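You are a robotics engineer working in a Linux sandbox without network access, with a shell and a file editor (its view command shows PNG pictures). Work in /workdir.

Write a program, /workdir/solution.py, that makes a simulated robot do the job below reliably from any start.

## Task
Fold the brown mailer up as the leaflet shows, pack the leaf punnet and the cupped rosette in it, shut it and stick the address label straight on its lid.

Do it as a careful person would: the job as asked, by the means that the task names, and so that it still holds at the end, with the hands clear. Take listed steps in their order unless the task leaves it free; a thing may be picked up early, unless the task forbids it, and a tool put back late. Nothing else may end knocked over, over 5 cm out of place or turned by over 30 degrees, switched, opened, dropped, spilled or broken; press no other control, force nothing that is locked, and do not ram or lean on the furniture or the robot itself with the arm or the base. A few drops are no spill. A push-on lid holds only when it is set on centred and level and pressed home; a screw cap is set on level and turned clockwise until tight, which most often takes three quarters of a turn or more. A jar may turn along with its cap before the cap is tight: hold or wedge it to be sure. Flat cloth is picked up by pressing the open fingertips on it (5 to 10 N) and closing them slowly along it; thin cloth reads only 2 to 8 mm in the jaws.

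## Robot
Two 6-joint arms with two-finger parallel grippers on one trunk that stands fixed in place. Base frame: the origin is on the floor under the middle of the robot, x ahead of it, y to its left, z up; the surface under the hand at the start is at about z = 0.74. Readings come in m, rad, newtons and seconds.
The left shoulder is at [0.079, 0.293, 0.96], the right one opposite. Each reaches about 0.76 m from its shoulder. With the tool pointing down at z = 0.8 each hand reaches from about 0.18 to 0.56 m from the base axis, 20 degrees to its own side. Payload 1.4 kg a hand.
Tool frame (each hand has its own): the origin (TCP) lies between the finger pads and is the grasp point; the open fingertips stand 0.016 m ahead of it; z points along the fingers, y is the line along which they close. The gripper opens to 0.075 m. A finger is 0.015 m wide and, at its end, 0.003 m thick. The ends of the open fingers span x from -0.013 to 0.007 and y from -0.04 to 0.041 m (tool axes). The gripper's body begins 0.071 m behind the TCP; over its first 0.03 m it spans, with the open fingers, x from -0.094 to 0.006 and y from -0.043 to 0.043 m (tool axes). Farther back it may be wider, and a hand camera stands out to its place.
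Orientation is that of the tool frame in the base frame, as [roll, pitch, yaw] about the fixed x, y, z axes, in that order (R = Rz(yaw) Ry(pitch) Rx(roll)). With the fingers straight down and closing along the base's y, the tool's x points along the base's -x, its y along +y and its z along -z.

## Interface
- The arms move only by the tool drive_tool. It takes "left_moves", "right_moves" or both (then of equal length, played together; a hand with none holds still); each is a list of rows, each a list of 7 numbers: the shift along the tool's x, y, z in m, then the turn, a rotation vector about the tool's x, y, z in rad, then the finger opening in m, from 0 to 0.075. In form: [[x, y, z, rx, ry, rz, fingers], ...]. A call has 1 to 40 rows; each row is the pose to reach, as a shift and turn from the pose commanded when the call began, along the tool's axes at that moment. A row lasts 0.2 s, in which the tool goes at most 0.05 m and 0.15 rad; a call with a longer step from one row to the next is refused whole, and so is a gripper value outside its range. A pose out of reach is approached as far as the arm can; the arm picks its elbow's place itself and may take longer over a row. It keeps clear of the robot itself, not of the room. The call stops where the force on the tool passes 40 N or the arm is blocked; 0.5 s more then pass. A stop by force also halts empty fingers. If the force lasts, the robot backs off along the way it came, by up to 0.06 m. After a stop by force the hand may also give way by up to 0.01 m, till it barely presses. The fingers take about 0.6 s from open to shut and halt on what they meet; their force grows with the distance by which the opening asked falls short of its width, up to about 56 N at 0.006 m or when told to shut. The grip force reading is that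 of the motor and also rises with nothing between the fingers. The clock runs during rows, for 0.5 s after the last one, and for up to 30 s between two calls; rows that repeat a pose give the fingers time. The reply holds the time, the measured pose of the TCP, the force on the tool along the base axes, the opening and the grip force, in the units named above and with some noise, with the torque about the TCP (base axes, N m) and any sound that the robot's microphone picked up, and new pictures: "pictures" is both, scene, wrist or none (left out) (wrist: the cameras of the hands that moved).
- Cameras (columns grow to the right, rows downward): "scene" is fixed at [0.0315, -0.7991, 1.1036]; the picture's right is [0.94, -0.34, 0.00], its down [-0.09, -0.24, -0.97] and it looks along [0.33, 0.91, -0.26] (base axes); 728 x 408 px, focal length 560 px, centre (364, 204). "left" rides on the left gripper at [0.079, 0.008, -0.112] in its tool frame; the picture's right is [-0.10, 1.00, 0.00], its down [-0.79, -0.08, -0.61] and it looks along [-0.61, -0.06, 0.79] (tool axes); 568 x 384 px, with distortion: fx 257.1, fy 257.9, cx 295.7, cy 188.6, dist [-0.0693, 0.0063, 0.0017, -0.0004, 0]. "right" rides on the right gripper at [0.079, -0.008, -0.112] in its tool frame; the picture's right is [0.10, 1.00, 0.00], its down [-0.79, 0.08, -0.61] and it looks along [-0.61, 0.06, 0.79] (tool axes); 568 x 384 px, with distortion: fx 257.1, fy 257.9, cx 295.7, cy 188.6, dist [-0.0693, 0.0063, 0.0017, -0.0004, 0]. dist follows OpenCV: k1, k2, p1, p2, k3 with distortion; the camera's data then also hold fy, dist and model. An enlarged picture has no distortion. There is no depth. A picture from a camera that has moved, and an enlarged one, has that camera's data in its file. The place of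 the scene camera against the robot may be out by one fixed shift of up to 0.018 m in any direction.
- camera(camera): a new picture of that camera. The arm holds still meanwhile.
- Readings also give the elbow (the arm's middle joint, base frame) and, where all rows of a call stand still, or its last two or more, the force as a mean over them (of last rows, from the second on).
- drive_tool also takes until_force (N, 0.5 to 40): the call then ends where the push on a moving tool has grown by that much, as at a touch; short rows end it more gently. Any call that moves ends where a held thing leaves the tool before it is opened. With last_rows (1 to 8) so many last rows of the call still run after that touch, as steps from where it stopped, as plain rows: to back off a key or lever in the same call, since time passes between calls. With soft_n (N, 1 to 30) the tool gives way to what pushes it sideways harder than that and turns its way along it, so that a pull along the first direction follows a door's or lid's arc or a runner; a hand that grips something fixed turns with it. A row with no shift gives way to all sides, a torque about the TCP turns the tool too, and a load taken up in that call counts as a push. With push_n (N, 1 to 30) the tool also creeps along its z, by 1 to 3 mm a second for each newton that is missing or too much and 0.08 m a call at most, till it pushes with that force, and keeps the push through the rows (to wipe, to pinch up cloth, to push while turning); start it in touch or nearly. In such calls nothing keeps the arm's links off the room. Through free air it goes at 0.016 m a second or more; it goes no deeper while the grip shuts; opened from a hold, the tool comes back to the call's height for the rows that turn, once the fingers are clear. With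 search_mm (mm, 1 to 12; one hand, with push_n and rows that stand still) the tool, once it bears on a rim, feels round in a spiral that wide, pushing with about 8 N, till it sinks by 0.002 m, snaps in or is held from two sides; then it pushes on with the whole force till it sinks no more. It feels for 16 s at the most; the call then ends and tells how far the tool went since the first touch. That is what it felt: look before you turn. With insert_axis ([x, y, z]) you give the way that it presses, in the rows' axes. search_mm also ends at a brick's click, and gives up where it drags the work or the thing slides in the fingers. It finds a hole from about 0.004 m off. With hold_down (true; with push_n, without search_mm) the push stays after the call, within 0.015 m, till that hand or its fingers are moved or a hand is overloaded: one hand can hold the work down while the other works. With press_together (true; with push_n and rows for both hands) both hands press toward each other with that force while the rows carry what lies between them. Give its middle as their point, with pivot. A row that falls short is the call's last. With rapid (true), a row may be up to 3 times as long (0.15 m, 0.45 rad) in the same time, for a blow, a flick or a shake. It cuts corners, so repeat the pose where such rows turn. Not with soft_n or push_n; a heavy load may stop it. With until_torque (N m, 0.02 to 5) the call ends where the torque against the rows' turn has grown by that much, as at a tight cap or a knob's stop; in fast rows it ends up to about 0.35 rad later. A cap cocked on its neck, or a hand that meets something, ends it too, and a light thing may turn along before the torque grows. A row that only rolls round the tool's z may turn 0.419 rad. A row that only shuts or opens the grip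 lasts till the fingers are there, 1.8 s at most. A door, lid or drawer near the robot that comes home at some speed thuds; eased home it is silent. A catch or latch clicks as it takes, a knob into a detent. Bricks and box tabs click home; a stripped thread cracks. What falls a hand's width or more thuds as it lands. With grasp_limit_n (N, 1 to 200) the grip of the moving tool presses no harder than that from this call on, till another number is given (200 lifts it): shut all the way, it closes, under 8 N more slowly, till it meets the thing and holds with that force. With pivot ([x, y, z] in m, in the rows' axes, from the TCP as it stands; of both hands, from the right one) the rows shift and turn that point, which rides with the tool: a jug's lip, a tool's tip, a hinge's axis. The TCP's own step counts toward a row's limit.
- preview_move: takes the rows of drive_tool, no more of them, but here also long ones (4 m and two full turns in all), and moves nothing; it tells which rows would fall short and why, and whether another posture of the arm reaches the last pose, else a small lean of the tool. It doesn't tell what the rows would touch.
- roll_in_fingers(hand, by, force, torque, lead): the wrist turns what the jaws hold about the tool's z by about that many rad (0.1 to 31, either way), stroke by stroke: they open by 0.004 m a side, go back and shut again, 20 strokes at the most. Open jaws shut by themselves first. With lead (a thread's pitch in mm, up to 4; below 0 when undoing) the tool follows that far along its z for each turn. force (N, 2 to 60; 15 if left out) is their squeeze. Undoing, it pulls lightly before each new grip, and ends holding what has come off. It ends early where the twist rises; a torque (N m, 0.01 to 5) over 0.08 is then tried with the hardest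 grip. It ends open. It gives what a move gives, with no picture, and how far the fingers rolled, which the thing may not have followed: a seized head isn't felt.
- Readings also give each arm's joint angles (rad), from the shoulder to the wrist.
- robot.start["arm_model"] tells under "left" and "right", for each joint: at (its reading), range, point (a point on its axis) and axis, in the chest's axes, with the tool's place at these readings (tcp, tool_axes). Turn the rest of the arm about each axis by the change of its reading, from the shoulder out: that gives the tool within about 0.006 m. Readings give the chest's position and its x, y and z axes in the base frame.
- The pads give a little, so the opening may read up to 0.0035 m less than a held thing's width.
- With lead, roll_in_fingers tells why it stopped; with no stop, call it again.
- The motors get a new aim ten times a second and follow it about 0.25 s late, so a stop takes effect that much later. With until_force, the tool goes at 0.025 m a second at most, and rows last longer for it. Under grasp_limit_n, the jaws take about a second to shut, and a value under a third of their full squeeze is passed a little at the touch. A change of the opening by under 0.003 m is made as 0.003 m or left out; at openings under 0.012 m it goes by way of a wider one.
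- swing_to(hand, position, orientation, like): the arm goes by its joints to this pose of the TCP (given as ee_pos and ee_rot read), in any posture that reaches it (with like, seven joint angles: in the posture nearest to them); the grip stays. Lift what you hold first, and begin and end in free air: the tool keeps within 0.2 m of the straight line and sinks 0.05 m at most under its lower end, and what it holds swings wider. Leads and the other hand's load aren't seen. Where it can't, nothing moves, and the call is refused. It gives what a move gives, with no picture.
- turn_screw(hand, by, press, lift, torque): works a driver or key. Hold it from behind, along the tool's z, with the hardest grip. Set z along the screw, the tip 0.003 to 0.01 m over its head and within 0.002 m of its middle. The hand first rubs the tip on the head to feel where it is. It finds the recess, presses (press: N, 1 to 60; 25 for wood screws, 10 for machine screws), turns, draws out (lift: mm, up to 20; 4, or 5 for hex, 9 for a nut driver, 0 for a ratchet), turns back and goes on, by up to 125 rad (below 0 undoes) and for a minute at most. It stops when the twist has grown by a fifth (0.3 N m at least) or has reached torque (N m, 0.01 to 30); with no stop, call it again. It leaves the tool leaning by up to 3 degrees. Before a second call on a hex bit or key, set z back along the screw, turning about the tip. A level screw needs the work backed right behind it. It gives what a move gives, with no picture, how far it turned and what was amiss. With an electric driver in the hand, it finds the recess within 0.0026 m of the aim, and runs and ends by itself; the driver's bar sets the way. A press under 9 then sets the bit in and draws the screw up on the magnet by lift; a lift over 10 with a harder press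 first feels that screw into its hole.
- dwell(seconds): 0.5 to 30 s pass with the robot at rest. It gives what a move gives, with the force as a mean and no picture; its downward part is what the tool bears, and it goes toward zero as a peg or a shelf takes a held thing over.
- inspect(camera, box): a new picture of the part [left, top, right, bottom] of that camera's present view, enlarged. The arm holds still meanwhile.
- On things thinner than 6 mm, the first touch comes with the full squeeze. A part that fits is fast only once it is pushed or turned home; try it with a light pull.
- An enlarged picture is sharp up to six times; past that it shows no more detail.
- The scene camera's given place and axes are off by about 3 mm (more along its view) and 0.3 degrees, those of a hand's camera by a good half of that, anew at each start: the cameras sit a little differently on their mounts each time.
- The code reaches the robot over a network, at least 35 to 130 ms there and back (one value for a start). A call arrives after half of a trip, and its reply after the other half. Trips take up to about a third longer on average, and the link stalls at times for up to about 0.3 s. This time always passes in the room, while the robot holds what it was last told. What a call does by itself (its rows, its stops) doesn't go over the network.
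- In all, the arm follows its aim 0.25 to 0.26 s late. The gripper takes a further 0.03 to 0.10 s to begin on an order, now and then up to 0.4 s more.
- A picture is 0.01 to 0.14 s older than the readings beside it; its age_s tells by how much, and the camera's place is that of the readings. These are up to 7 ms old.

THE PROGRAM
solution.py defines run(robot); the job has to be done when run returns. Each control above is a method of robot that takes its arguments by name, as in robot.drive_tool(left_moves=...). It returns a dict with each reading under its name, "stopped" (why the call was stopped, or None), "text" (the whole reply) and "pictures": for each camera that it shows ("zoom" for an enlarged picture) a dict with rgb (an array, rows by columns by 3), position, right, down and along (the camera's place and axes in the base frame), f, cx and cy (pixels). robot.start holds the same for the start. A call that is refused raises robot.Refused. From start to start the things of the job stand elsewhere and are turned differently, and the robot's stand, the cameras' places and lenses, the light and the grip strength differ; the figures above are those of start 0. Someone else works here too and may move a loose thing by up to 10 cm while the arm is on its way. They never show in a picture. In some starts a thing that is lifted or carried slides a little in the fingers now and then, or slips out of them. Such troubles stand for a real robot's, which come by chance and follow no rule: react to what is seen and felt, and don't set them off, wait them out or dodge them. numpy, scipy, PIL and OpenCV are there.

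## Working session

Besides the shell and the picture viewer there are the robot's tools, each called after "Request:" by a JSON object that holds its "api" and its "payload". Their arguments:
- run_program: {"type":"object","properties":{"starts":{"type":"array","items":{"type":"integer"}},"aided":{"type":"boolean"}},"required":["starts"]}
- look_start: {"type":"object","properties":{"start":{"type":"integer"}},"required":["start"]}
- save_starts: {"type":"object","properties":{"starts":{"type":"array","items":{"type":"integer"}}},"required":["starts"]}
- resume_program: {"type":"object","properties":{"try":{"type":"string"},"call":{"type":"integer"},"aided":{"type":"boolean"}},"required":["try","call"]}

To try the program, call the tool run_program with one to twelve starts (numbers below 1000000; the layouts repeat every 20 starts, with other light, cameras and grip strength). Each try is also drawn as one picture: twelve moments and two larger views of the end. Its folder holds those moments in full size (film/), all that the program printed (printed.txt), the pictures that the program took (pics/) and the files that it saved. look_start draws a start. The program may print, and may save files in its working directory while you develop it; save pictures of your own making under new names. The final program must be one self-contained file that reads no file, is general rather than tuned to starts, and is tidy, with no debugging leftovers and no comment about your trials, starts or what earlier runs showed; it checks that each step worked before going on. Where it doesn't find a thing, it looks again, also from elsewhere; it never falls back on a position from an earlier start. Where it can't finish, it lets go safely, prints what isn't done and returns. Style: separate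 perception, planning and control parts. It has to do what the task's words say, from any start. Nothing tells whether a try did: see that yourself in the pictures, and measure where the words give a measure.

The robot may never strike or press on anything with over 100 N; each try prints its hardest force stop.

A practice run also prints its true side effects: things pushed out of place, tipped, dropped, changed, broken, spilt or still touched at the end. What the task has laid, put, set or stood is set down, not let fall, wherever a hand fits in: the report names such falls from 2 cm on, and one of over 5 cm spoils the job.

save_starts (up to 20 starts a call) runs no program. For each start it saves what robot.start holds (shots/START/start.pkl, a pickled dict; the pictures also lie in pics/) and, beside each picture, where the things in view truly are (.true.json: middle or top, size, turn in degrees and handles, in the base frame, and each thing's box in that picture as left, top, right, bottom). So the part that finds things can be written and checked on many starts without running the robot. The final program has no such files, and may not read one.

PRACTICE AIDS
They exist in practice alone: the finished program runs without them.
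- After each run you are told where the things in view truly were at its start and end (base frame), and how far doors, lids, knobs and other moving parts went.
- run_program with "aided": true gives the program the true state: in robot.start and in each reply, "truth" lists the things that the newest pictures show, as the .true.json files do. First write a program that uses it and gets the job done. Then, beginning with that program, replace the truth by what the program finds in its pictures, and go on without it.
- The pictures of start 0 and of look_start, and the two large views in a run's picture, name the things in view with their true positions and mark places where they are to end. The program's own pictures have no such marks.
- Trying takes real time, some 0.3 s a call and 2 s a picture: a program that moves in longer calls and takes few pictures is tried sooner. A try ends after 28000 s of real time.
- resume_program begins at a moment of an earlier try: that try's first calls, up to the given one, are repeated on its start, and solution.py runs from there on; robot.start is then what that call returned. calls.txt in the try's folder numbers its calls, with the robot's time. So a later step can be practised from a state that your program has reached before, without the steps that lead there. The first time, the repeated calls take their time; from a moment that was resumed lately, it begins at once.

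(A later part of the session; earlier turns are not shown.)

Request:
{"api": "resume_program", "payload": {"try": "016_start1", "call": 46, "aided": true}}

```text
start 1: the program ran to its end; ended at 128 s after 20 calls; force stops 0; side effects: post box is still touched; picture: runs/018_start1/film.png
truly, at the start (base frame, m): brown mailer middle [0.282, -0.097, 0.741], turned -84.0 degrees; leaf punnet middle [0.357, 0.23, 0.76], turned -59.0 degrees; brown mailer inside top [0.286, -0.096, 0.743], turned -84.0 degrees; cupped rosette middle [0.442, 0.282, 0.763], turned -59.0 degrees; address label middle [0.419, -0.427, 0.815], turned -106.0 degrees; brown mailer right back ear middle [0.371, -0.189, 0.741], turned to 0.0 degrees (shut 90.0, open 0.0); brown mailer right outer wall middle [0.294, -0.211, 0.741], turned to -0.0 degrees (shut 90.0, open 0.0); brown mailer left inner wall middle [0.264, 0.086, 0.741], turned to -0.0 degrees (shut 90.0, open 0.0); brown mailer right wall top middle [0.298, -0.246, 0.741], turned to -0.0 degrees (shut 90.0, open 0.0); brown mailer left wall top middle [0.267, 0.052, 0.741], turned to -0.0 degrees (shut 90.0, open 0.0); brown mailer back wall middle [0.363, -0.088, 0.741], turned to -0.0 degrees (shut 90.0, open 0.0); brown mailer right inner wall middle [0.301, -0.28, 0.741], turned to -0.0 degrees (shut 90.0, open 0.0); brown mailer right lid wing middle [0.45, -0.175, 0.741], turned to 0.0 degrees (shut 90.0, open 0.0); brown mailer left outer wall middle [0.271, 0.018, 0.741], turned to -0.0 degrees (shut 90.0, open 0.0); brown mailer left back ear middle [0.351, 0.012, 0.741], turned to 0.0 degrees (shut 90.0, open 0.0); brown mailer right front ear middle [0.214, -0.206, 0.741], turned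 to -0.0 degrees (shut 90.0, open 0.0)
truly, at the end (base frame, m): brown mailer middle [0.319, -0.072, 0.741], turned -84.0 degrees; leaf punnet middle [0.357, 0.231, 0.76], turned -59.0 degrees; brown mailer inside top [0.323, -0.071, 0.743], turned -84.0 degrees; cupped rosette middle [0.443, 0.282, 0.763], turned -59.0 degrees; address label middle [0.419, -0.427, 0.815], turned -106.0 degrees; brown mailer right back ear middle [0.408, -0.164, 0.741], turned to 0.0 degrees (shut 90.0, open 0.0); brown mailer front wall middle [0.239, -0.081, 0.742], turned to 0.0 degrees (shut 90.0, open 0.0); brown mailer right lid wing middle [0.487, -0.149, 0.742], turned to 0.0 degrees (shut 90.0, open 0.0); brown mailer back wall middle [0.399, -0.063, 0.741], turned to -0.0 degrees (shut 90.0, open 0.0); brown mailer right outer wall middle [0.331, -0.186, 0.742], turned to 0.0 degrees (shut 90.0, open 0.0); brown mailer right wall top middle [0.335, -0.221, 0.742], turned to 0.0 degrees (shut 90.0, open 0.0); brown mailer right front ear middle [0.251, -0.181, 0.742], turned to 0.0 degrees (shut 90.0, open 0.0); brown mailer right inner wall middle [0.339, -0.255, 0.742], turned to 0.0 degrees (shut 90.0, open 0.0); brown mailer lid middle [0.477, -0.054, 0.742], turned to 0.1 degrees (shut 90.0, open 0.0); brown mailer left outer wall middle [0.306, 0.042, 0.741], turned to -0.0 degrees (shut 90.0, open 0.0); brown mailer left front ear middle [0.229, 0.02, 0.742], turned to 0.0 degrees (shut 90.0, open 0.0)
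truly, parts that move: brown mailer right back ear turns from 90 (shut) to 0 (open) degrees: 0 at the start, 0 to 0 on the way, 0 at the end; brown mailer right outer wall turns from 90 (shut) to 0 (open) degrees: -0 at the start, -0 to -0 on the way, 0 at the end; brown mailer left inner wall turns from 90 (shut) to 0 (open) degrees: -0 at the start, -0 to -0 on the way, 0 at the end; brown mailer right wall top turns from 90 (shut) to 0 (open) degrees: -0 at the start, -0 to -0 on the way, 0 at the end; brown mailer left wall top turns from 90 (shut) to 0 (open) degrees: -0 at the start, -0 to 0.1 on the way, 0.1 at the end; brown mailer back wall turns from 90 (shut) to 0 (open) degrees: -0 at the start, -0 to -0 on the way, -0 at the end; brown mailer right inner wall turns from 90 (shut) to 0 (open) degrees: -0 at the start, -0 to -0 on the way, 0 at the end; brown mailer right lid wing turns from 90 (shut) to 0 (open) degrees: 0 at the start, 0 to 0 on the way, 0 at the end
  !! 51 None ['left hand out of reach, approached as far as the arm can: row 8 (row 8: the arm would meet the other arm; short by 0.013 m and 0.0 rad)']
dragged #52  [319.8 -71.7] -83.4 0
checkpoint dragged call 52
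[ 34.1 -13.9   7.5] [ 0.8 -0.4 14. ]
held #56  [319.7 -71.7] -83.4 0
checkpoint held call 56
[ 96.2 118.4   2.9] [0.4 0.3 0.9]
in gap #59  [319.7 -71.7] -83.4 0
[ 95.3 104.3   1.4] [0.2 3.5 1.7]
8 [101.8  81.9   3.6] [-1.1  3.9  1.2]  ([0.319, -0.072, 0.741], -84.0, 0)
16 [105.1  65.5   4. ] [-1.2  3.2 -0.3]  ([0.319, -0.072, 0.741], -84.0, 0)
28 [105.8  71.4  10.4] [-0.8  6.  -2.6]  ([0.319, -0.072, 0.741], -84.0, 0)
40 [106.3  83.4  20.2] [-0.4  9.3 -3.4]  ([0.319, -0.072, 0.741], -84.0, 0)
  !! 65 None ['right hand out of reach, approached as far as the arm can: row 2 (row 2: the arm would meet the other arm; short by 0.005 m and 0.052 rad)']
55 [105.3  80.7  20.3] [ 0.4  9.5 -4.3]  ([0.319, -0.072, 0.741], -84.0, 0)
 #66  [318.7 -71.7] -83.7 0
```

```bash
cd /workdir; ls; ls src dev; wc -l src/*.py dev/*.py; ls runs | tail -5
```

```text
dev
pics
runs
shots
solution.py
src
start0
dev:
a.png
b.png
blank.png
build.py
cal1.py
cal2.py
common.py
ctl0.py
e1.py
e2.py
e3.py
e4.py
e5.py
e6.py
e7.py
e8.py
flat.py
kin.py
lay.py
lib.py
mont.py
ov.py
piv.py
pr.py
rect.py
spy.py

src:
a_geom.py
b_body.py
b_box.py
c_cam.py
d_flat.py
e_plan.py
f_ctl.py
   174 src/a_geom.py
    65 src/b_body.py
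    70 src/b_box.py
    81 src/c_cam.py
   170 src/d_flat.py
    59 src/e_plan.py
   200 src/f_ctl.py
     6 dev/build.py
    19 dev/cal1.py
    33 dev/cal2.py
    68 dev/common.py
    36 dev/ctl0.py
    51 dev/e1.py
    22 dev/e2.py
    55 dev/e3.py
    24 dev/e4.py
    16 dev/e5.py
    24 dev/e6.py
    13 dev/e7.py
    15 dev/e8.py
    56 dev/flat.py
    77 dev/kin.py
    27 dev/lay.py
   854 dev/lib.py
    13 dev/mont.py
    17 dev/ov.py
    14 dev/piv.py
    31 dev/pr.py
     8 dev/rect.py
    35 dev/spy.py
  2333 total
014_start1
015_start1
016_start1
017_start1
018_start1
```

```bash
cd /workdir; cat src/a_geom.py src/b_body.py src/b_box.py
```

```text
import cv2
import numpy as np
from scipy.optimize import least_squares
from scipy.spatial.transform import Rotation

# ======================================================================
# Geometry and arm kinematics
# ======================================================================

X, Y, Z = np.eye(3)
MM = 0.001
DEG = np.pi / 180
HANDS = ("left", "right")


class Trouble(Exception):
    """A step cannot be done, or did not work."""


def unit(v):
    v = np.asarray(v, float)
    return v / np.linalg.norm(v)


def rot_x(a):
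    c, s = np.cos(a), np.sin(a)
    return np.array([[1, 0, 0], [0, c, -s], [0, s, c]])


def rot_y(a):
    c, s = np.cos(a), np.sin(a)
    return np.array([[c, 0, s], [0, 1, 0], [-s, 0, c]])


def rot_z(a):
    c, s = np.cos(a), np.sin(a)
    return np.array([[c, -s, 0], [s, c, 0], [0, 0, 1]])


def from_rotvec(v):
    return cv2.Rodrigues(np.array(v, float))[0]


def to_rotvec(R):
    return Rotation.from_matrix(R).as_rotvec()


def pose(R, p):
    T = np.eye(4)
    T[:3, :3] = R
    T[:3, 3] = p
    return T


def shift(p):
    return pose(np.eye(3), p)


def twist(x):
    """The pose made of the shift x[:3] and the rotation vector x[3:6]."""
    return pose(from_rotvec(x[3:6]), x[:3])


def untwist(T):
    return np.r_[T[:3, 3], to_rotvec(T[:3, :3])]


def inv(T):
    return pose(T[:3, :3].T, -T[:3, :3].T @ T[:3, 3])


def apply(T, points):
    return np.asarray(points, float) @ T[:3, :3].T + T[:3, 3]


def axes(z, x_hint):
    """The orientation with the given z axis whose x axis is nearest to the hint."""
    z = unit(z)
    x = unit(x_hint - z * np.dot(x_hint, z))
    return np.column_stack([x, np.cross(z, x), z])


def heading(a):
    return np.array([np.cos(a), np.sin(a), 0.0])


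def wrap(a):
    return (a + np.pi) % (2 * np.pi) - np.pi


DOWN = np.diag([-1.0, 1.0, -1.0])
SHOULDER = {"left": np.array([0.06, 0.3, 0.96]), "right": np.array([0.06, -0.3, 0.96])}
SHOULDER_OFFSET, UPPER_ARM, WRIST_LINK = 0.02, 0.264, 0.074
FOREARM, FOREARM_BEND = np.hypot(0.245, 0.06), np.arctan2(0.06, 0.245)
WRIST_TO_TCP = np.array([0.044, 0.0, 0.1663])
JOINT_LOW = np.array([-2.58, -1.535, FOREARM_BEND + 0.2, -1.535, 0.035, -2.059])
JOINT_HIGH = np.array([2.58, 2.059, 3.054, 1.535, 3.106, 2.059])
TIP = np.array([-0.001, 0.0, 0.016])


def chain(hand, q):
    """Points on the six joint axes, the axes, and the pose of the TCP."""
    turret = rot_z(q[0])
    shoulder = SHOULDER[hand] + turret[:, 0] * SHOULDER_OFFSET
    elbow = shoulder + turret @ rot_y(q[1])[:, 2] * UPPER_ARM
    wrist = elbow + turret @ rot_y(q[1] + q[2] - FOREARM_BEND)[:, 2] * FOREARM
    pitched = turret @ rot_y(q[1] + q[2] + q[3] - np.pi)
    centre = wrist - pitched[:, 2] * WRIST_LINK
    yawed = pitched @ rot_x(np.pi / 2 - q[4])
    R = yawed @ rot_z(-q[5]) @ DOWN
    points = np.array([SHOULDER[hand], shoulder, elbow, wrist, centre, centre])
    directions = np.array([Z, turret[:, 1], turret[:, 1], turret[:, 1], -pitched[:, 0], -yawed[:, 2]])
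    return points, directions, pose(R, centre + R @ WRIST_TO_TCP)


def forward(hand, q):
    return chain(hand, q)[2]


def jacobian(hand, q, point=TIP):
    points, directions, T = chain(hand, q)
    return np.vstack([np.cross(directions, apply(T, point) - points).T, directions.T])


def inverse(hand, T):
    """Joint angles for a pose of the TCP, or None where the arm is too short."""
    R = T[:3, :3]
    centre = T[:3, 3] - R @ WRIST_TO_TCP - SHOULDER[hand]
    turret = np.arctan2(centre[1], centre[0])
    local = rot_z(-turret) @ R
    yaw = -np.arcsin(np.clip(local[1, 2], -1, 1))
    pitch = np.arctan2(-local[0, 2], -local[2, 2])
    out = np.hypot(centre[0], centre[1]) - SHOULDER_OFFSET + WRIST_LINK * np.sin(pitch)
    up = centre[2] + WRIST_LINK * np.cos(pitch)
    c = (out * out + up * up - UPPER_ARM ** 2 - FOREARM ** 2) / (2 * UPPER_ARM * FOREARM)
    if abs(c) > 1:
        return None
    bend = np.arccos(c)
    q2 = np.arctan2(out, up) - np.arctan2(FOREARM * np.sin(bend), UPPER_ARM + FOREARM * c)
    q3 = bend + FOREARM_BEND
    rest = (rot_y(pitch) @ rot_x(-yaw)).T @ local @ DOWN
    return np.array([turret, q2, q3, pitch + np.pi - q2 - q3, yaw + np.pi / 2, -np.arctan2(rest[1, 0], rest[0, 0])])


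def joint_margin(q):
    return -1.0 if q is None else min((q - JOINT_LOW).min(), (JOINT_HIGH - q).min())


def gravity_torque(hand, q):
    """A rough figure for the torque that the arm's own weight puts on each joint."""
    p, directions, T = chain(hand, q)
    masses = ((1.5, (p[1] + p[2]) / 2, 2), (1.0, (p[2] + p[3]) / 2, 3), (0.8, p[4], 4),
              (0.75, p[4] + 0.07 * T[:3, 2], 6))
    torque = np.zeros(6)
    for mass, centre, count in masses:
        arm = centre - p[:count]
        torque[:count] += 9.81 * mass * (directions[:count, 1] * arm[:, 0] - directions[:count, 0] * arm[:, 1])
    return torque


def read_pose(reply, hand):
    return pose(Rotation.from_euler("xyz", reply[hand + "_ee_rot"]).as_matrix(), reply[hand + "_ee_pos"])


def tip_pose(R, p, point=TIP):
    """The pose of the TCP that puts a point of the tool at p."""
    return pose(R, np.asarray(p, float) - R @ point)


def blend(A, B, t, point=TIP):
    """A pose between A and B, such that the given point of the tool goes straight."""
    R = A[:3, :3] @ from_rotvec(t * to_rotvec(A[:3, :3].T @ B[:3, :3]))
    return tip_pose(R, (1 - t) * apply(A, point) + t * apply(B, point), point)



# ======================================================================
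# The robot's shape, as balls
# ======================================================================

def ball_row(a, b, count):
    """Evenly spaced balls (x, y, z, radius) from a to b, given in mm."""
    return np.linspace(a, b, count) * MM


FINGER_BALLS = np.vstack([
    ball_row((-1, 1.5, 12, 4.5), (-3, 5, -17, 7.5), 5), ball_row((-5, 7, -28, 9.5), (-8, 12, -58, 13), 3),
    ball_row((-10, 2, 4, 4.5), (-33, 5, -21, 6), 5), ball_row((-19, 5, -18, 8), (-30, 11, -56, 13), 3),
    ball_row((-40, 6, -32, 8), (-58, 9, -50, 10), 3), ball_row((-52, 12, -60, 12), (-88, 11, -61, 10), 3)])
PALM_BALLS = np.vstack([
    *(ball_row((-82, y, -80, 14), (-6, y, -80, 14), 5) for y in (-30, 0, 30)),
    ball_row((-44, 0, -105, 33), (-44, 0, -166, 35), 3), ball_row((-82, 0, -98, 16), (-82, 0, -98, 16), 1)])
CAMERA_BALLS = {hand: np.vstack([ball_row((0, 0, -118, 9), (62, 6 * side, -120, 8), 5),
                                 ball_row((82, 8 * side, -120, 17), (82, 8 * side, -120, 17), 1)])
                for hand, side in (("left", 1), ("right", -1))}
WRIST_BALLS = np.vstack([ball_row((72, 0, 0, 40), (62, 0, 35, 40), 2), ball_row((0, 0, 74, 46), (30, 0, 60, 40), 2)])


def hand_balls(hand, opening):
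    """The gripper in its tool frame."""
    finger = FINGER_BALLS + [0, opening / 2, 0, 0]
    return np.vstack([finger, finger * [1, -1, 1, 1], PALM_BALLS, CAMERA_BALLS[hand]])


def moved_balls(T, balls):
    return np.c_[apply(T, balls[:, :3]), balls[:, 3]]


def arm_balls(hand, q, opening):
    """Gripper, wrist, forearm and upper arm in the base frame."""
    points, directions, T = chain(hand, q)
    wrist = pose(np.column_stack([-directions[4], directions[3], np.cross(-directions[4], directions[3])]), points[4])
    knuckle = points[2] + 0.06 * rot_z(q[0]) @ rot_y(q[1] + q[2] - np.pi / 2)[:, 2]
    return np.vstack([moved_balls(T, hand_balls(hand, opening)), moved_balls(wrist, WRIST_BALLS),
                      np.linspace([*knuckle, 0.042], [*points[3], 0.038], 6),
                      np.linspace([*points[1], 0.05], [*points[2], 0.05], 5)])


def gap_between(a, b):
    """The least distance between two sets of balls."""
    return (np.linalg.norm(a[:, None, :3] - b[None, :, :3], axis=2) - a[:, 3:] - b[:, 3]).min()


class Blocks:
    """Obstacles as named boxes, each with a pose and half sizes."""

    def __init__(self, boxes):
        self.names = list(boxes)
        self.inverse = np.array([inv(T) for T, _ in boxes.values()])
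        self.half = np.array([half for _, half in boxes.values()], float)

    def gaps(self, balls):
        """The least distance of the balls from each box."""
        local = balls[:, :3] @ self.inverse[:, :3, :3].transpose(0, 2, 1) + self.inverse[:, None, :3, 3]
        beyond = np.abs(local) - self.half[:, None]
        return (np.linalg.norm(np.maximum(beyond, 0), axis=2) + np.minimum(beyond.max(2), 0) - balls[:, 3]).min(1)


PLINTH = (shift([0.0, 0.0, 0.82]), (0.172, 0.55, 0.045))


# ======================================================================
# The mailer: panels on creases. Its frame has u to the right, v toward the lid and w up.
# ======================================================================

class Panel:
    """A panel of the blank: its outline when flat, and the crease on which it folds up (given in mm)."""

    def __init__(self, parent, crease, outward, outline):
        self.parent = parent
        self.outward = np.array([*outward, 0.0])
        self.axis = np.cross(self.outward, Z)
        self.crease = self.outward * crease * MM
        self.outline = np.c_[np.array(outline) * MM, np.zeros(len(outline))]

    def fold(self, angle):
        R = from_rotvec(self.axis * angle)
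        return pose(R, self.crease - R @ self.crease)


def mirrored(half):
    return [*half, *((-u, v) for u, v in half[::-1])]


PANELS = {
    "base": Panel(None, 0, (0, 1), mirrored([(83.3, -49), (83.3, 49)])),
    "front": Panel("base", 49, (0, -1), mirrored([(80, -49), (80, -112.9), (11.5, -112.9), (8, -104)])),
    "back": Panel("base", 49, (0, 1), mirrored([(80, 49), (80, 112.9), (72.3, 112.9), (72.3, 111.6)])),
    "lid": Panel("back", 111.6, (0, 1), mirrored([(72.2, 111.6), (72.2, 206.4)])),
    "tuck": Panel("lid", 206.4, (0, 1), mirrored([(67.6, 206.4), (67.6, 245), (66.2, 251), (61.4, 258.6),
                                                  (54, 263.7), (48, 265)]))}
SIDE = {"left": -1, "right": 1}
for side_name, side_sign in SIDE.items():
    for part, holder, place, corners in (
            ("outer", "base", 83.3, [(83.3, -50.6), (147.6, -50.6), (147.6, 50.6), (83.3, 50.6)]),
            ("top", side_name + " outer", 146.3, [(146.3, -46.5), (153.1, -46.5), (153.1, 46.5), (146.3, 46.5)]),
            ("inner", side_name + " top", 153.1, [(153.1, -46.5), (214.6, -43.7), (214.6, 43.7), (153.1, 46.5)]),
            ("front ear", "front", 80, [(80, -53.3), (80, -110.2), (100.3, -109.3), (125.1, -94.6), (125.1, -56.9),
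                                        (121.3, -53.3)]),
            ("back ear", "back", 80, [(80, 53.3), (121.3, 53.3), (125.1, 56.9), (125.1, 94.6), (100.3, 109.3),
                                      (80, 110.2)]),
            ("wing", "lid", 72.2, [(72.2, 116.4), (81, 117.1), (90.6, 120.7), (106, 131.8), (126.3, 155.8),
                                   (126.3, 182.1), (72.2, 201.4)])):
        PANELS[f"{side_name} {part}"] = Panel(holder, place, (side_sign, 0), [(side_sign * u, v) for u, v in corners])


class Mailer:
    """Where the mailer is, and how far each crease is folded."""

    def __init__(self, T, angles=None):
        self.pose = T
        self.angles = {name: 0.0 for name in PANELS} | (angles or {})

    def folded(self, angles):
        return Mailer(self.pose, self.angles | angles)

    def poses(self):
        """For each panel, what takes its points from the flat blank to the base frame."""
        poses = {None: self.pose}
        for name, panel in PANELS.items():
            poses[name] = poses[panel.parent] @ panel.fold(self.angles[name])
        return poses

    def boxes(self):
        poses, boxes = self.poses(), {}
        for name, panel in PANELS.items():
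            low, high = panel.outline.min(0), panel.outline.max(0)
            boxes[name] = (poses[name] @ shift((low + high) / 2), (high - low) / 2 + Z * CARD / 2)
        return boxes
```

```bash
cd /workdir; cat src/c_cam.py src/d_flat.py
```

```text
# ======================================================================
# Perception: cameras
# ======================================================================

class Picture:
    """A picture with its lens and the pose of its camera in the base frame."""

    def __init__(self, data):
        self.rgb = np.asarray(data["rgb"])
        self.height, self.width = self.rgb.shape[:2]
        self.focal = np.array([data["f"], data.get("fy", data["f"])], float)
        self.centre = np.array([data["cx"], data["cy"]], float) - PIXEL_ORIGIN
        self.dist = None if data.get("dist") is None else np.asarray(data["dist"], float)
        U, _, V = np.linalg.svd(np.array([data["right"], data["down"], data["along"]], float).T)
        self.pose = pose(U @ V, data["position"])
        self.hand = None
        self.free = np.ones((self.height, self.width), np.float32)

    def pixels(self, points):
        """Where points given in the camera's frame appear."""
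        depth = np.maximum(points[..., 2], 1e-3)
        x, y = points[..., 0] / depth, points[..., 1] / depth
        if self.dist is not None:
            k1, k2, p1, p2, k3 = self.dist
            r2 = np.minimum(x * x + y * y, 4.0)
            gain = 1 + r2 * (k1 + r2 * (k2 + r2 * k3))
            x, y = (x * gain + 2 * p1 * x * y + p2 * (r2 + 2 * x * x),
                    y * gain + p1 * (r2 + 2 * y * y) + 2 * p2 * x * y)
        return self.centre + self.focal * np.stack([x, y], -1)

    def project(self, points):
        return self.pixels(apply(inv(self.pose), points))

    def rays(self, pixels):
        """Directions of sight in the base frame."""
        seen = (np.asarray(pixels, float) - self.centre) / self.focal
        x, y = seen[..., 0], seen[..., 1]
        if self.dist is not None:
            k1, k2, p1, p2, k3 = self.dist
            for _ in range(8):
                r2 = x * x + y * y
                gain = 1 + r2 * (k1 + r2 * (k2 + r2 * k3))
                x, y = ((seen[..., 0] - 2 * p1 * x * y - p2 * (r2 + 2 * x * x)) / gain,
                        (seen[..., 1] - p1 * (r2 + 2 * y * y) - 2 * p2 * x * y) / gain)
        return np.stack([x, y, np.ones_like(x)], -1) @ self.pose[:3, :3].T

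    def on_level(self, pixels, z):
        rays = self.rays(pixels)
        return self.pose[:3, 3] + rays * ((z - self.pose[2, 3]) / rays[..., 2:3])

    def sees(self, points):
        """Which points, given in the camera's frame, fall on a free part of the picture."""
        ahead = (points[..., 2] > 0.02) & (np.hypot(points[..., 0], points[..., 1]) < 1.7 * points[..., 2])
        return ahead & (sample(self.free, self.pixels(points), 0.0) > 0.99)

    def brightness(self, blur):
        return np.log(cv2.GaussianBlur(self.rgb.astype(np.float32).sum(2), (0, 0), blur) + 30)

    def level_view(self, image, z, corner, size, cell):
        """An image of this camera redrawn on a level plane (rows along x), and where it is valid."""
        i, j = np.meshgrid(np.arange(size[0]), np.arange(size[1]), indexing="ij")
        points = apply(inv(self.pose), np.stack([corner[0] + i * cell, corner[1] + j * cell, np.full(i.shape, z)], -1))
        return sample(image, self.pixels(points)), self.sees(points)


PIXEL_ORIGIN = 0.0


def sample(image, pixels, outside=None):
    """Values of an image at fractional pixels."""
    shape = pixels.shape[:-1]
    flat = np.clip(pixels.reshape(-1, 2), -1e4, 1e4).astype(np.float32)
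    count = len(flat)
    if count == 0:
        return np.zeros(shape + image.shape[2:], image.dtype)
    flat = np.resize(flat, (-(-count // 512), 512, 2))
    border = cv2.BORDER_REPLICATE if outside is None else cv2.BORDER_CONSTANT
    values = cv2.remap(image, flat, None, cv2.INTER_LINEAR, borderMode=border, borderValue=outside or 0)
    return values.reshape((-1,) + image.shape[2:])[:count].reshape(shape + image.shape[2:])


# ======================================================================
# Perception: the flat blank, and the calibration of the arms against it
# ======================================================================

CARD = 0.003
BLANK_HALF = MM * np.array([
    (0, 265), (48, 265), (54, 263.7), (61.4, 258.6), (66.2, 251), (67.6, 245), (67.6, 208), (72.7, 208),
    (72.7, 201.4), (126.3, 182.1), (126.3, 155.8), (117.6, 144.1), (106, 131.8), (98.7, 125.7), (90.6, 120.7),
    (81, 117.1), (72.5, 116.4), (72.3, 112.9), (79.8, 112.9), (80.5, 110.2), (100.3, 109.3), (125.1, 94.6),
    (125.1, 56.9), (121.3, 53.3), (125, 50.6), (147.6, 50.6), (147.6, 46.5), (214.6, 43.7), (214.6, 10),
    (217, 5), (217, 0), (217, -5), (214.6, -10), (214.6, -43.7), (147.6, -46.5), (147.6, -50.6), (125, -50.6),
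    (121.3, -53.3), (125.1, -56.9), (125.1, -94.6), (100.3, -109.3), (80.5, -110.2), (79.8, -112.9),
    (11.5, -112.9), (8, -104), (0, -101)])
SLOT = MM * np.array([(74, 11.3), (74, -11.3), (79.3, -11.3), (79.3, 11.3), (74, 11.3)])


def outline_samples(step=0.003):
    """Points along the upper edges of the flat blank, and their outward normals."""
    points, normals = [], []
    for line in (BLANK_HALF, SLOT):
        for a, b in zip(line[:-1], line[1:]):
            length = np.linalg.norm(b - a)
            if length > 0.007:
                along = (b - a) / length
                for s in np.linspace(0.002, length - 0.002, max(2, int(length / step))):
                    for side in (1, -1):
                        points.append(np.r_[(a + s * along) * [side, 1], CARD / 2])
                        normals.append([-side * along[1], along[0], 0])
    return np.array(points), np.array(normals)


OUTLINE, OUTLINE_NORMALS = outline_samples()


def search_blank(picture, table, count=4):
    """Likely poses of the flat blank, best first, by matching its outline all over the table."""
    cell, corner, size = 0.004, (-0.1, -0.6), (240, 300)
    view, valid = picture.level_view(picture.brightness(1.0), table + CARD, corner, size, cell)
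    valid = cv2.erode(valid.astype(np.uint8), np.ones((3, 3), np.uint8))
    slope = np.stack([cv2.Sobel(view, cv2.CV_32F, 0, 1), cv2.Sobel(view, cv2.CV_32F, 1, 0)], -1) / 4
    slope *= (valid / np.maximum(np.linalg.norm(slope, axis=2), 0.15))[..., None]
    slope = cv2.GaussianBlur(slope, (0, 0), 1.3)
    reach, found = 72, []
    for yaw in np.arange(0, 360, 3) * DEG:
        R = rot_z(yaw)
        cells = np.round(OUTLINE @ R.T / cell).astype(int) + reach
        template = np.zeros((2 * reach + 1, 2 * reach + 1, 2), np.float32)
        np.add.at(template, (cells[:, 0], cells[:, 1]), -(OUTLINE_NORMALS @ R.T)[:, :2])
        score = cv2.matchTemplate(slope, template, cv2.TM_CCORR)
        i, j = np.unravel_index(score.argmax(), score.shape)
        found.append((score[i, j], yaw, [corner[0] + (i + reach) * cell, corner[1] + (j + reach) * cell]))
    best = []
    for _, yaw, xy in sorted(found, key=lambda f: -f[0]):
        if all(abs(wrap(yaw - other)) > 5 * DEG for other, _ in best):
            best.append((yaw, xy))
    return [pose(rot_z(yaw), [*xy, table + CARD / 2]) for yaw, xy in best[:count]]


class OutlineFit:
    """The pose of the flat blank in a camera's frame, fitted to the edges of its picture."""

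    def __init__(self, picture, start, reaches):
        image = picture.brightness(0.7)
        self.pose = start
        for reach in reaches:
            points = apply(self.pose, OUTLINE)
            at = picture.pixels(points)
            along = picture.pixels(apply(self.pose, OUTLINE + np.cross(OUTLINE_NORMALS, Z) * MM)) - at
            across = np.c_[-along[:, 1], along[:, 0]] / (np.linalg.norm(along, axis=1, keepdims=True) + 1e-9)
            outward = picture.pixels(apply(self.pose, OUTLINE + OUTLINE_NORMALS * MM)) - at
            across *= np.sign((outward * across).sum(1, keepdims=True))
            offset, fall = steepest_fall(image, at, across, reach)
            visible = picture.sees(points)
            usable = visible & (fall > 0.04)
            slopes = np.stack([((picture.pixels(apply(twist(1e-4 * e), points)) - at) * across).sum(1) / 1e-4
                               for e in np.eye(6)], 1)
            step = np.zeros(6)
            for _ in range(5):
                weight = usable / (1 + ((offset - slopes @ step) / (0.2 * reach + 0.1)) ** 2)
                self.information = slopes.T @ (slopes * weight[:, None]) + np.diag([1e4] * 3 + [1e2] * 3)
                step = np.linalg.solve(self.information, slopes.T @ (weight * offset))
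            self.pose = twist(step) @ self.pose
        self.matched = int((usable & (np.abs(offset - slopes @ step) < 1)).sum())
        self.share = self.matched / max(int(visible.sum()), 1)
        self.good = self.matched > 70 and self.share > 0.62


def steepest_fall(image, at, across, reach):
    """Offset and size of the steepest fall in brightness along short lines through the given pixels."""
    steps = np.arange(-reach - 1, reach + 1.01, 0.5)
    profile = sample(image, at[:, None] + steps[None, :, None] * across[:, None])
    fall = profile[:, :-4] - profile[:, 4:]
    k, rows = np.clip(fall.argmax(1), 1, fall.shape[1] - 2), np.arange(len(at))
    a, b, c = fall[rows, k - 1], fall[rows, k], fall[rows, k + 1]
    return steps[k + 2] + 0.5 * np.clip(0.5 * (a - c) / np.minimum(a - 2 * b + c, -1e-6), -1, 1), b


def fit_blank(picture, guess, doubt):
    """Fit the blank near a guessed pose, when the camera's aim may be out by the angle `doubt`."""
    start = inv(picture.pose) @ guess
    if doubt > 0:
        image, best = picture.brightness(2.5), -np.inf
        points = apply(start, OUTLINE[::3])
        beside = apply(start, (OUTLINE + OUTLINE_NORMALS * MM)[::3])
        span = np.arange(-doubt, doubt + 1e-6, 0.8 * DEG)
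        for roll in span[::2]:
            turns = [from_rotvec([a, b, roll]) for a in span for b in span]
            turned = points @ np.transpose(turns, (0, 2, 1))
            at = picture.pixels(turned)
            out = picture.pixels(beside @ np.transpose(turns, (0, 2, 1))) - at
            out *= 4 / (np.linalg.norm(out, axis=-1, keepdims=True) + 1e-9)
            fall = np.clip(sample(image, at - out) - sample(image, at + out), -0.1, 0.2)
            score = (fall * picture.sees(turned)).sum(1)
            if score.max() > best:
                best, turn = score.max(), turns[score.argmax()]
        start = pose(turn, np.zeros(3)) @ start
    return OutlineFit(picture, start, (12, 10, 8, 6, 5, 4, 3, 3, 2, 2))


class Calibration:
    """How a hand truly lies, given its motors' readings."""

    PRIOR = np.r_[np.zeros(6), np.array([0.15, 0.11, 0.05, 0.09, 0.1, 0.06]) * DEG, 0.07 * DEG, 0.04 * DEG,
                  0.7 * DEG, np.zeros(6)]
    SPREAD = np.r_[np.full(6, 3 * DEG), np.full(6, 0.06 * DEG), 0.05 * DEG, 0.05 * DEG, 0.3 * DEG,
                   np.full(3, 1.2 * MM), np.full(3, 0.15 * DEG)]

    def __init__(self, hand, values=None):
        self.hand = hand
        self.values = self.PRIOR.copy() if values is None else values
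        self.mount_error = twist(self.values[15:21])

    @property
    def sag(self):
        return np.r_[self.values[12], self.values[12:15], self.values[14], self.values[14]]

    def error(self, q, sense, weight=None):
        """True minus read joint angles: offsets, play against the last motion, and sag."""
        weight = gravity_torque(self.hand, q) if weight is None else weight
        return self.values[:6] - self.values[6:12] * sense + self.sag * weight

    def tool(self, q, sense, weight=None):
        return forward(self.hand, q + self.error(q, sense, weight))


def calibrate(sightings, blank, table):
    """Fit both arms' calibrations and the pose of the flat blank to (picture, outline fit) pairs."""
    size = len(Calibration.PRIOR)
    floor = np.diag([0.3 * MM] * 3 + [0.06 * DEG] * 3) ** 2
    whiten = [np.linalg.inv(np.linalg.cholesky(np.linalg.inv(fit.information) + floor)) for _, fit in sightings]
    weights = [gravity_torque(p.hand, p.joints) for p, _ in sightings]

    def unpack(x):
        arms = {h: Calibration(h, Calibration.PRIOR + Calibration.SPREAD * x[k * size:(k + 1) * size])
                for k, h in enumerate(HANDS)}
        moved = pose(rot_z(0.1 * x[-1]) @ blank[:3, :3], [*(blank[:2, 3] + 0.05 * x[-4:-2]), table + CARD / 2 + 2 * MM * x[-2]])
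        return arms, moved

    def residuals(x):
        arms, moved = unpack(x)
        out = [x]
        for (p, fit), W, weight in zip(sightings, whiten, weights):
            camera = arms[p.hand].tool(p.joints, p.sense, weight) @ arms[p.hand].mount_error @ p.mount
            r = W @ untwist(inv(camera) @ moved @ inv(fit.pose))
            out.append(r / (1 + r @ r / 40) ** 0.25)
        return np.concatenate(out)

    return unpack(least_squares(residuals, np.zeros(2 * size + 4), max_nfev=15).x)
```

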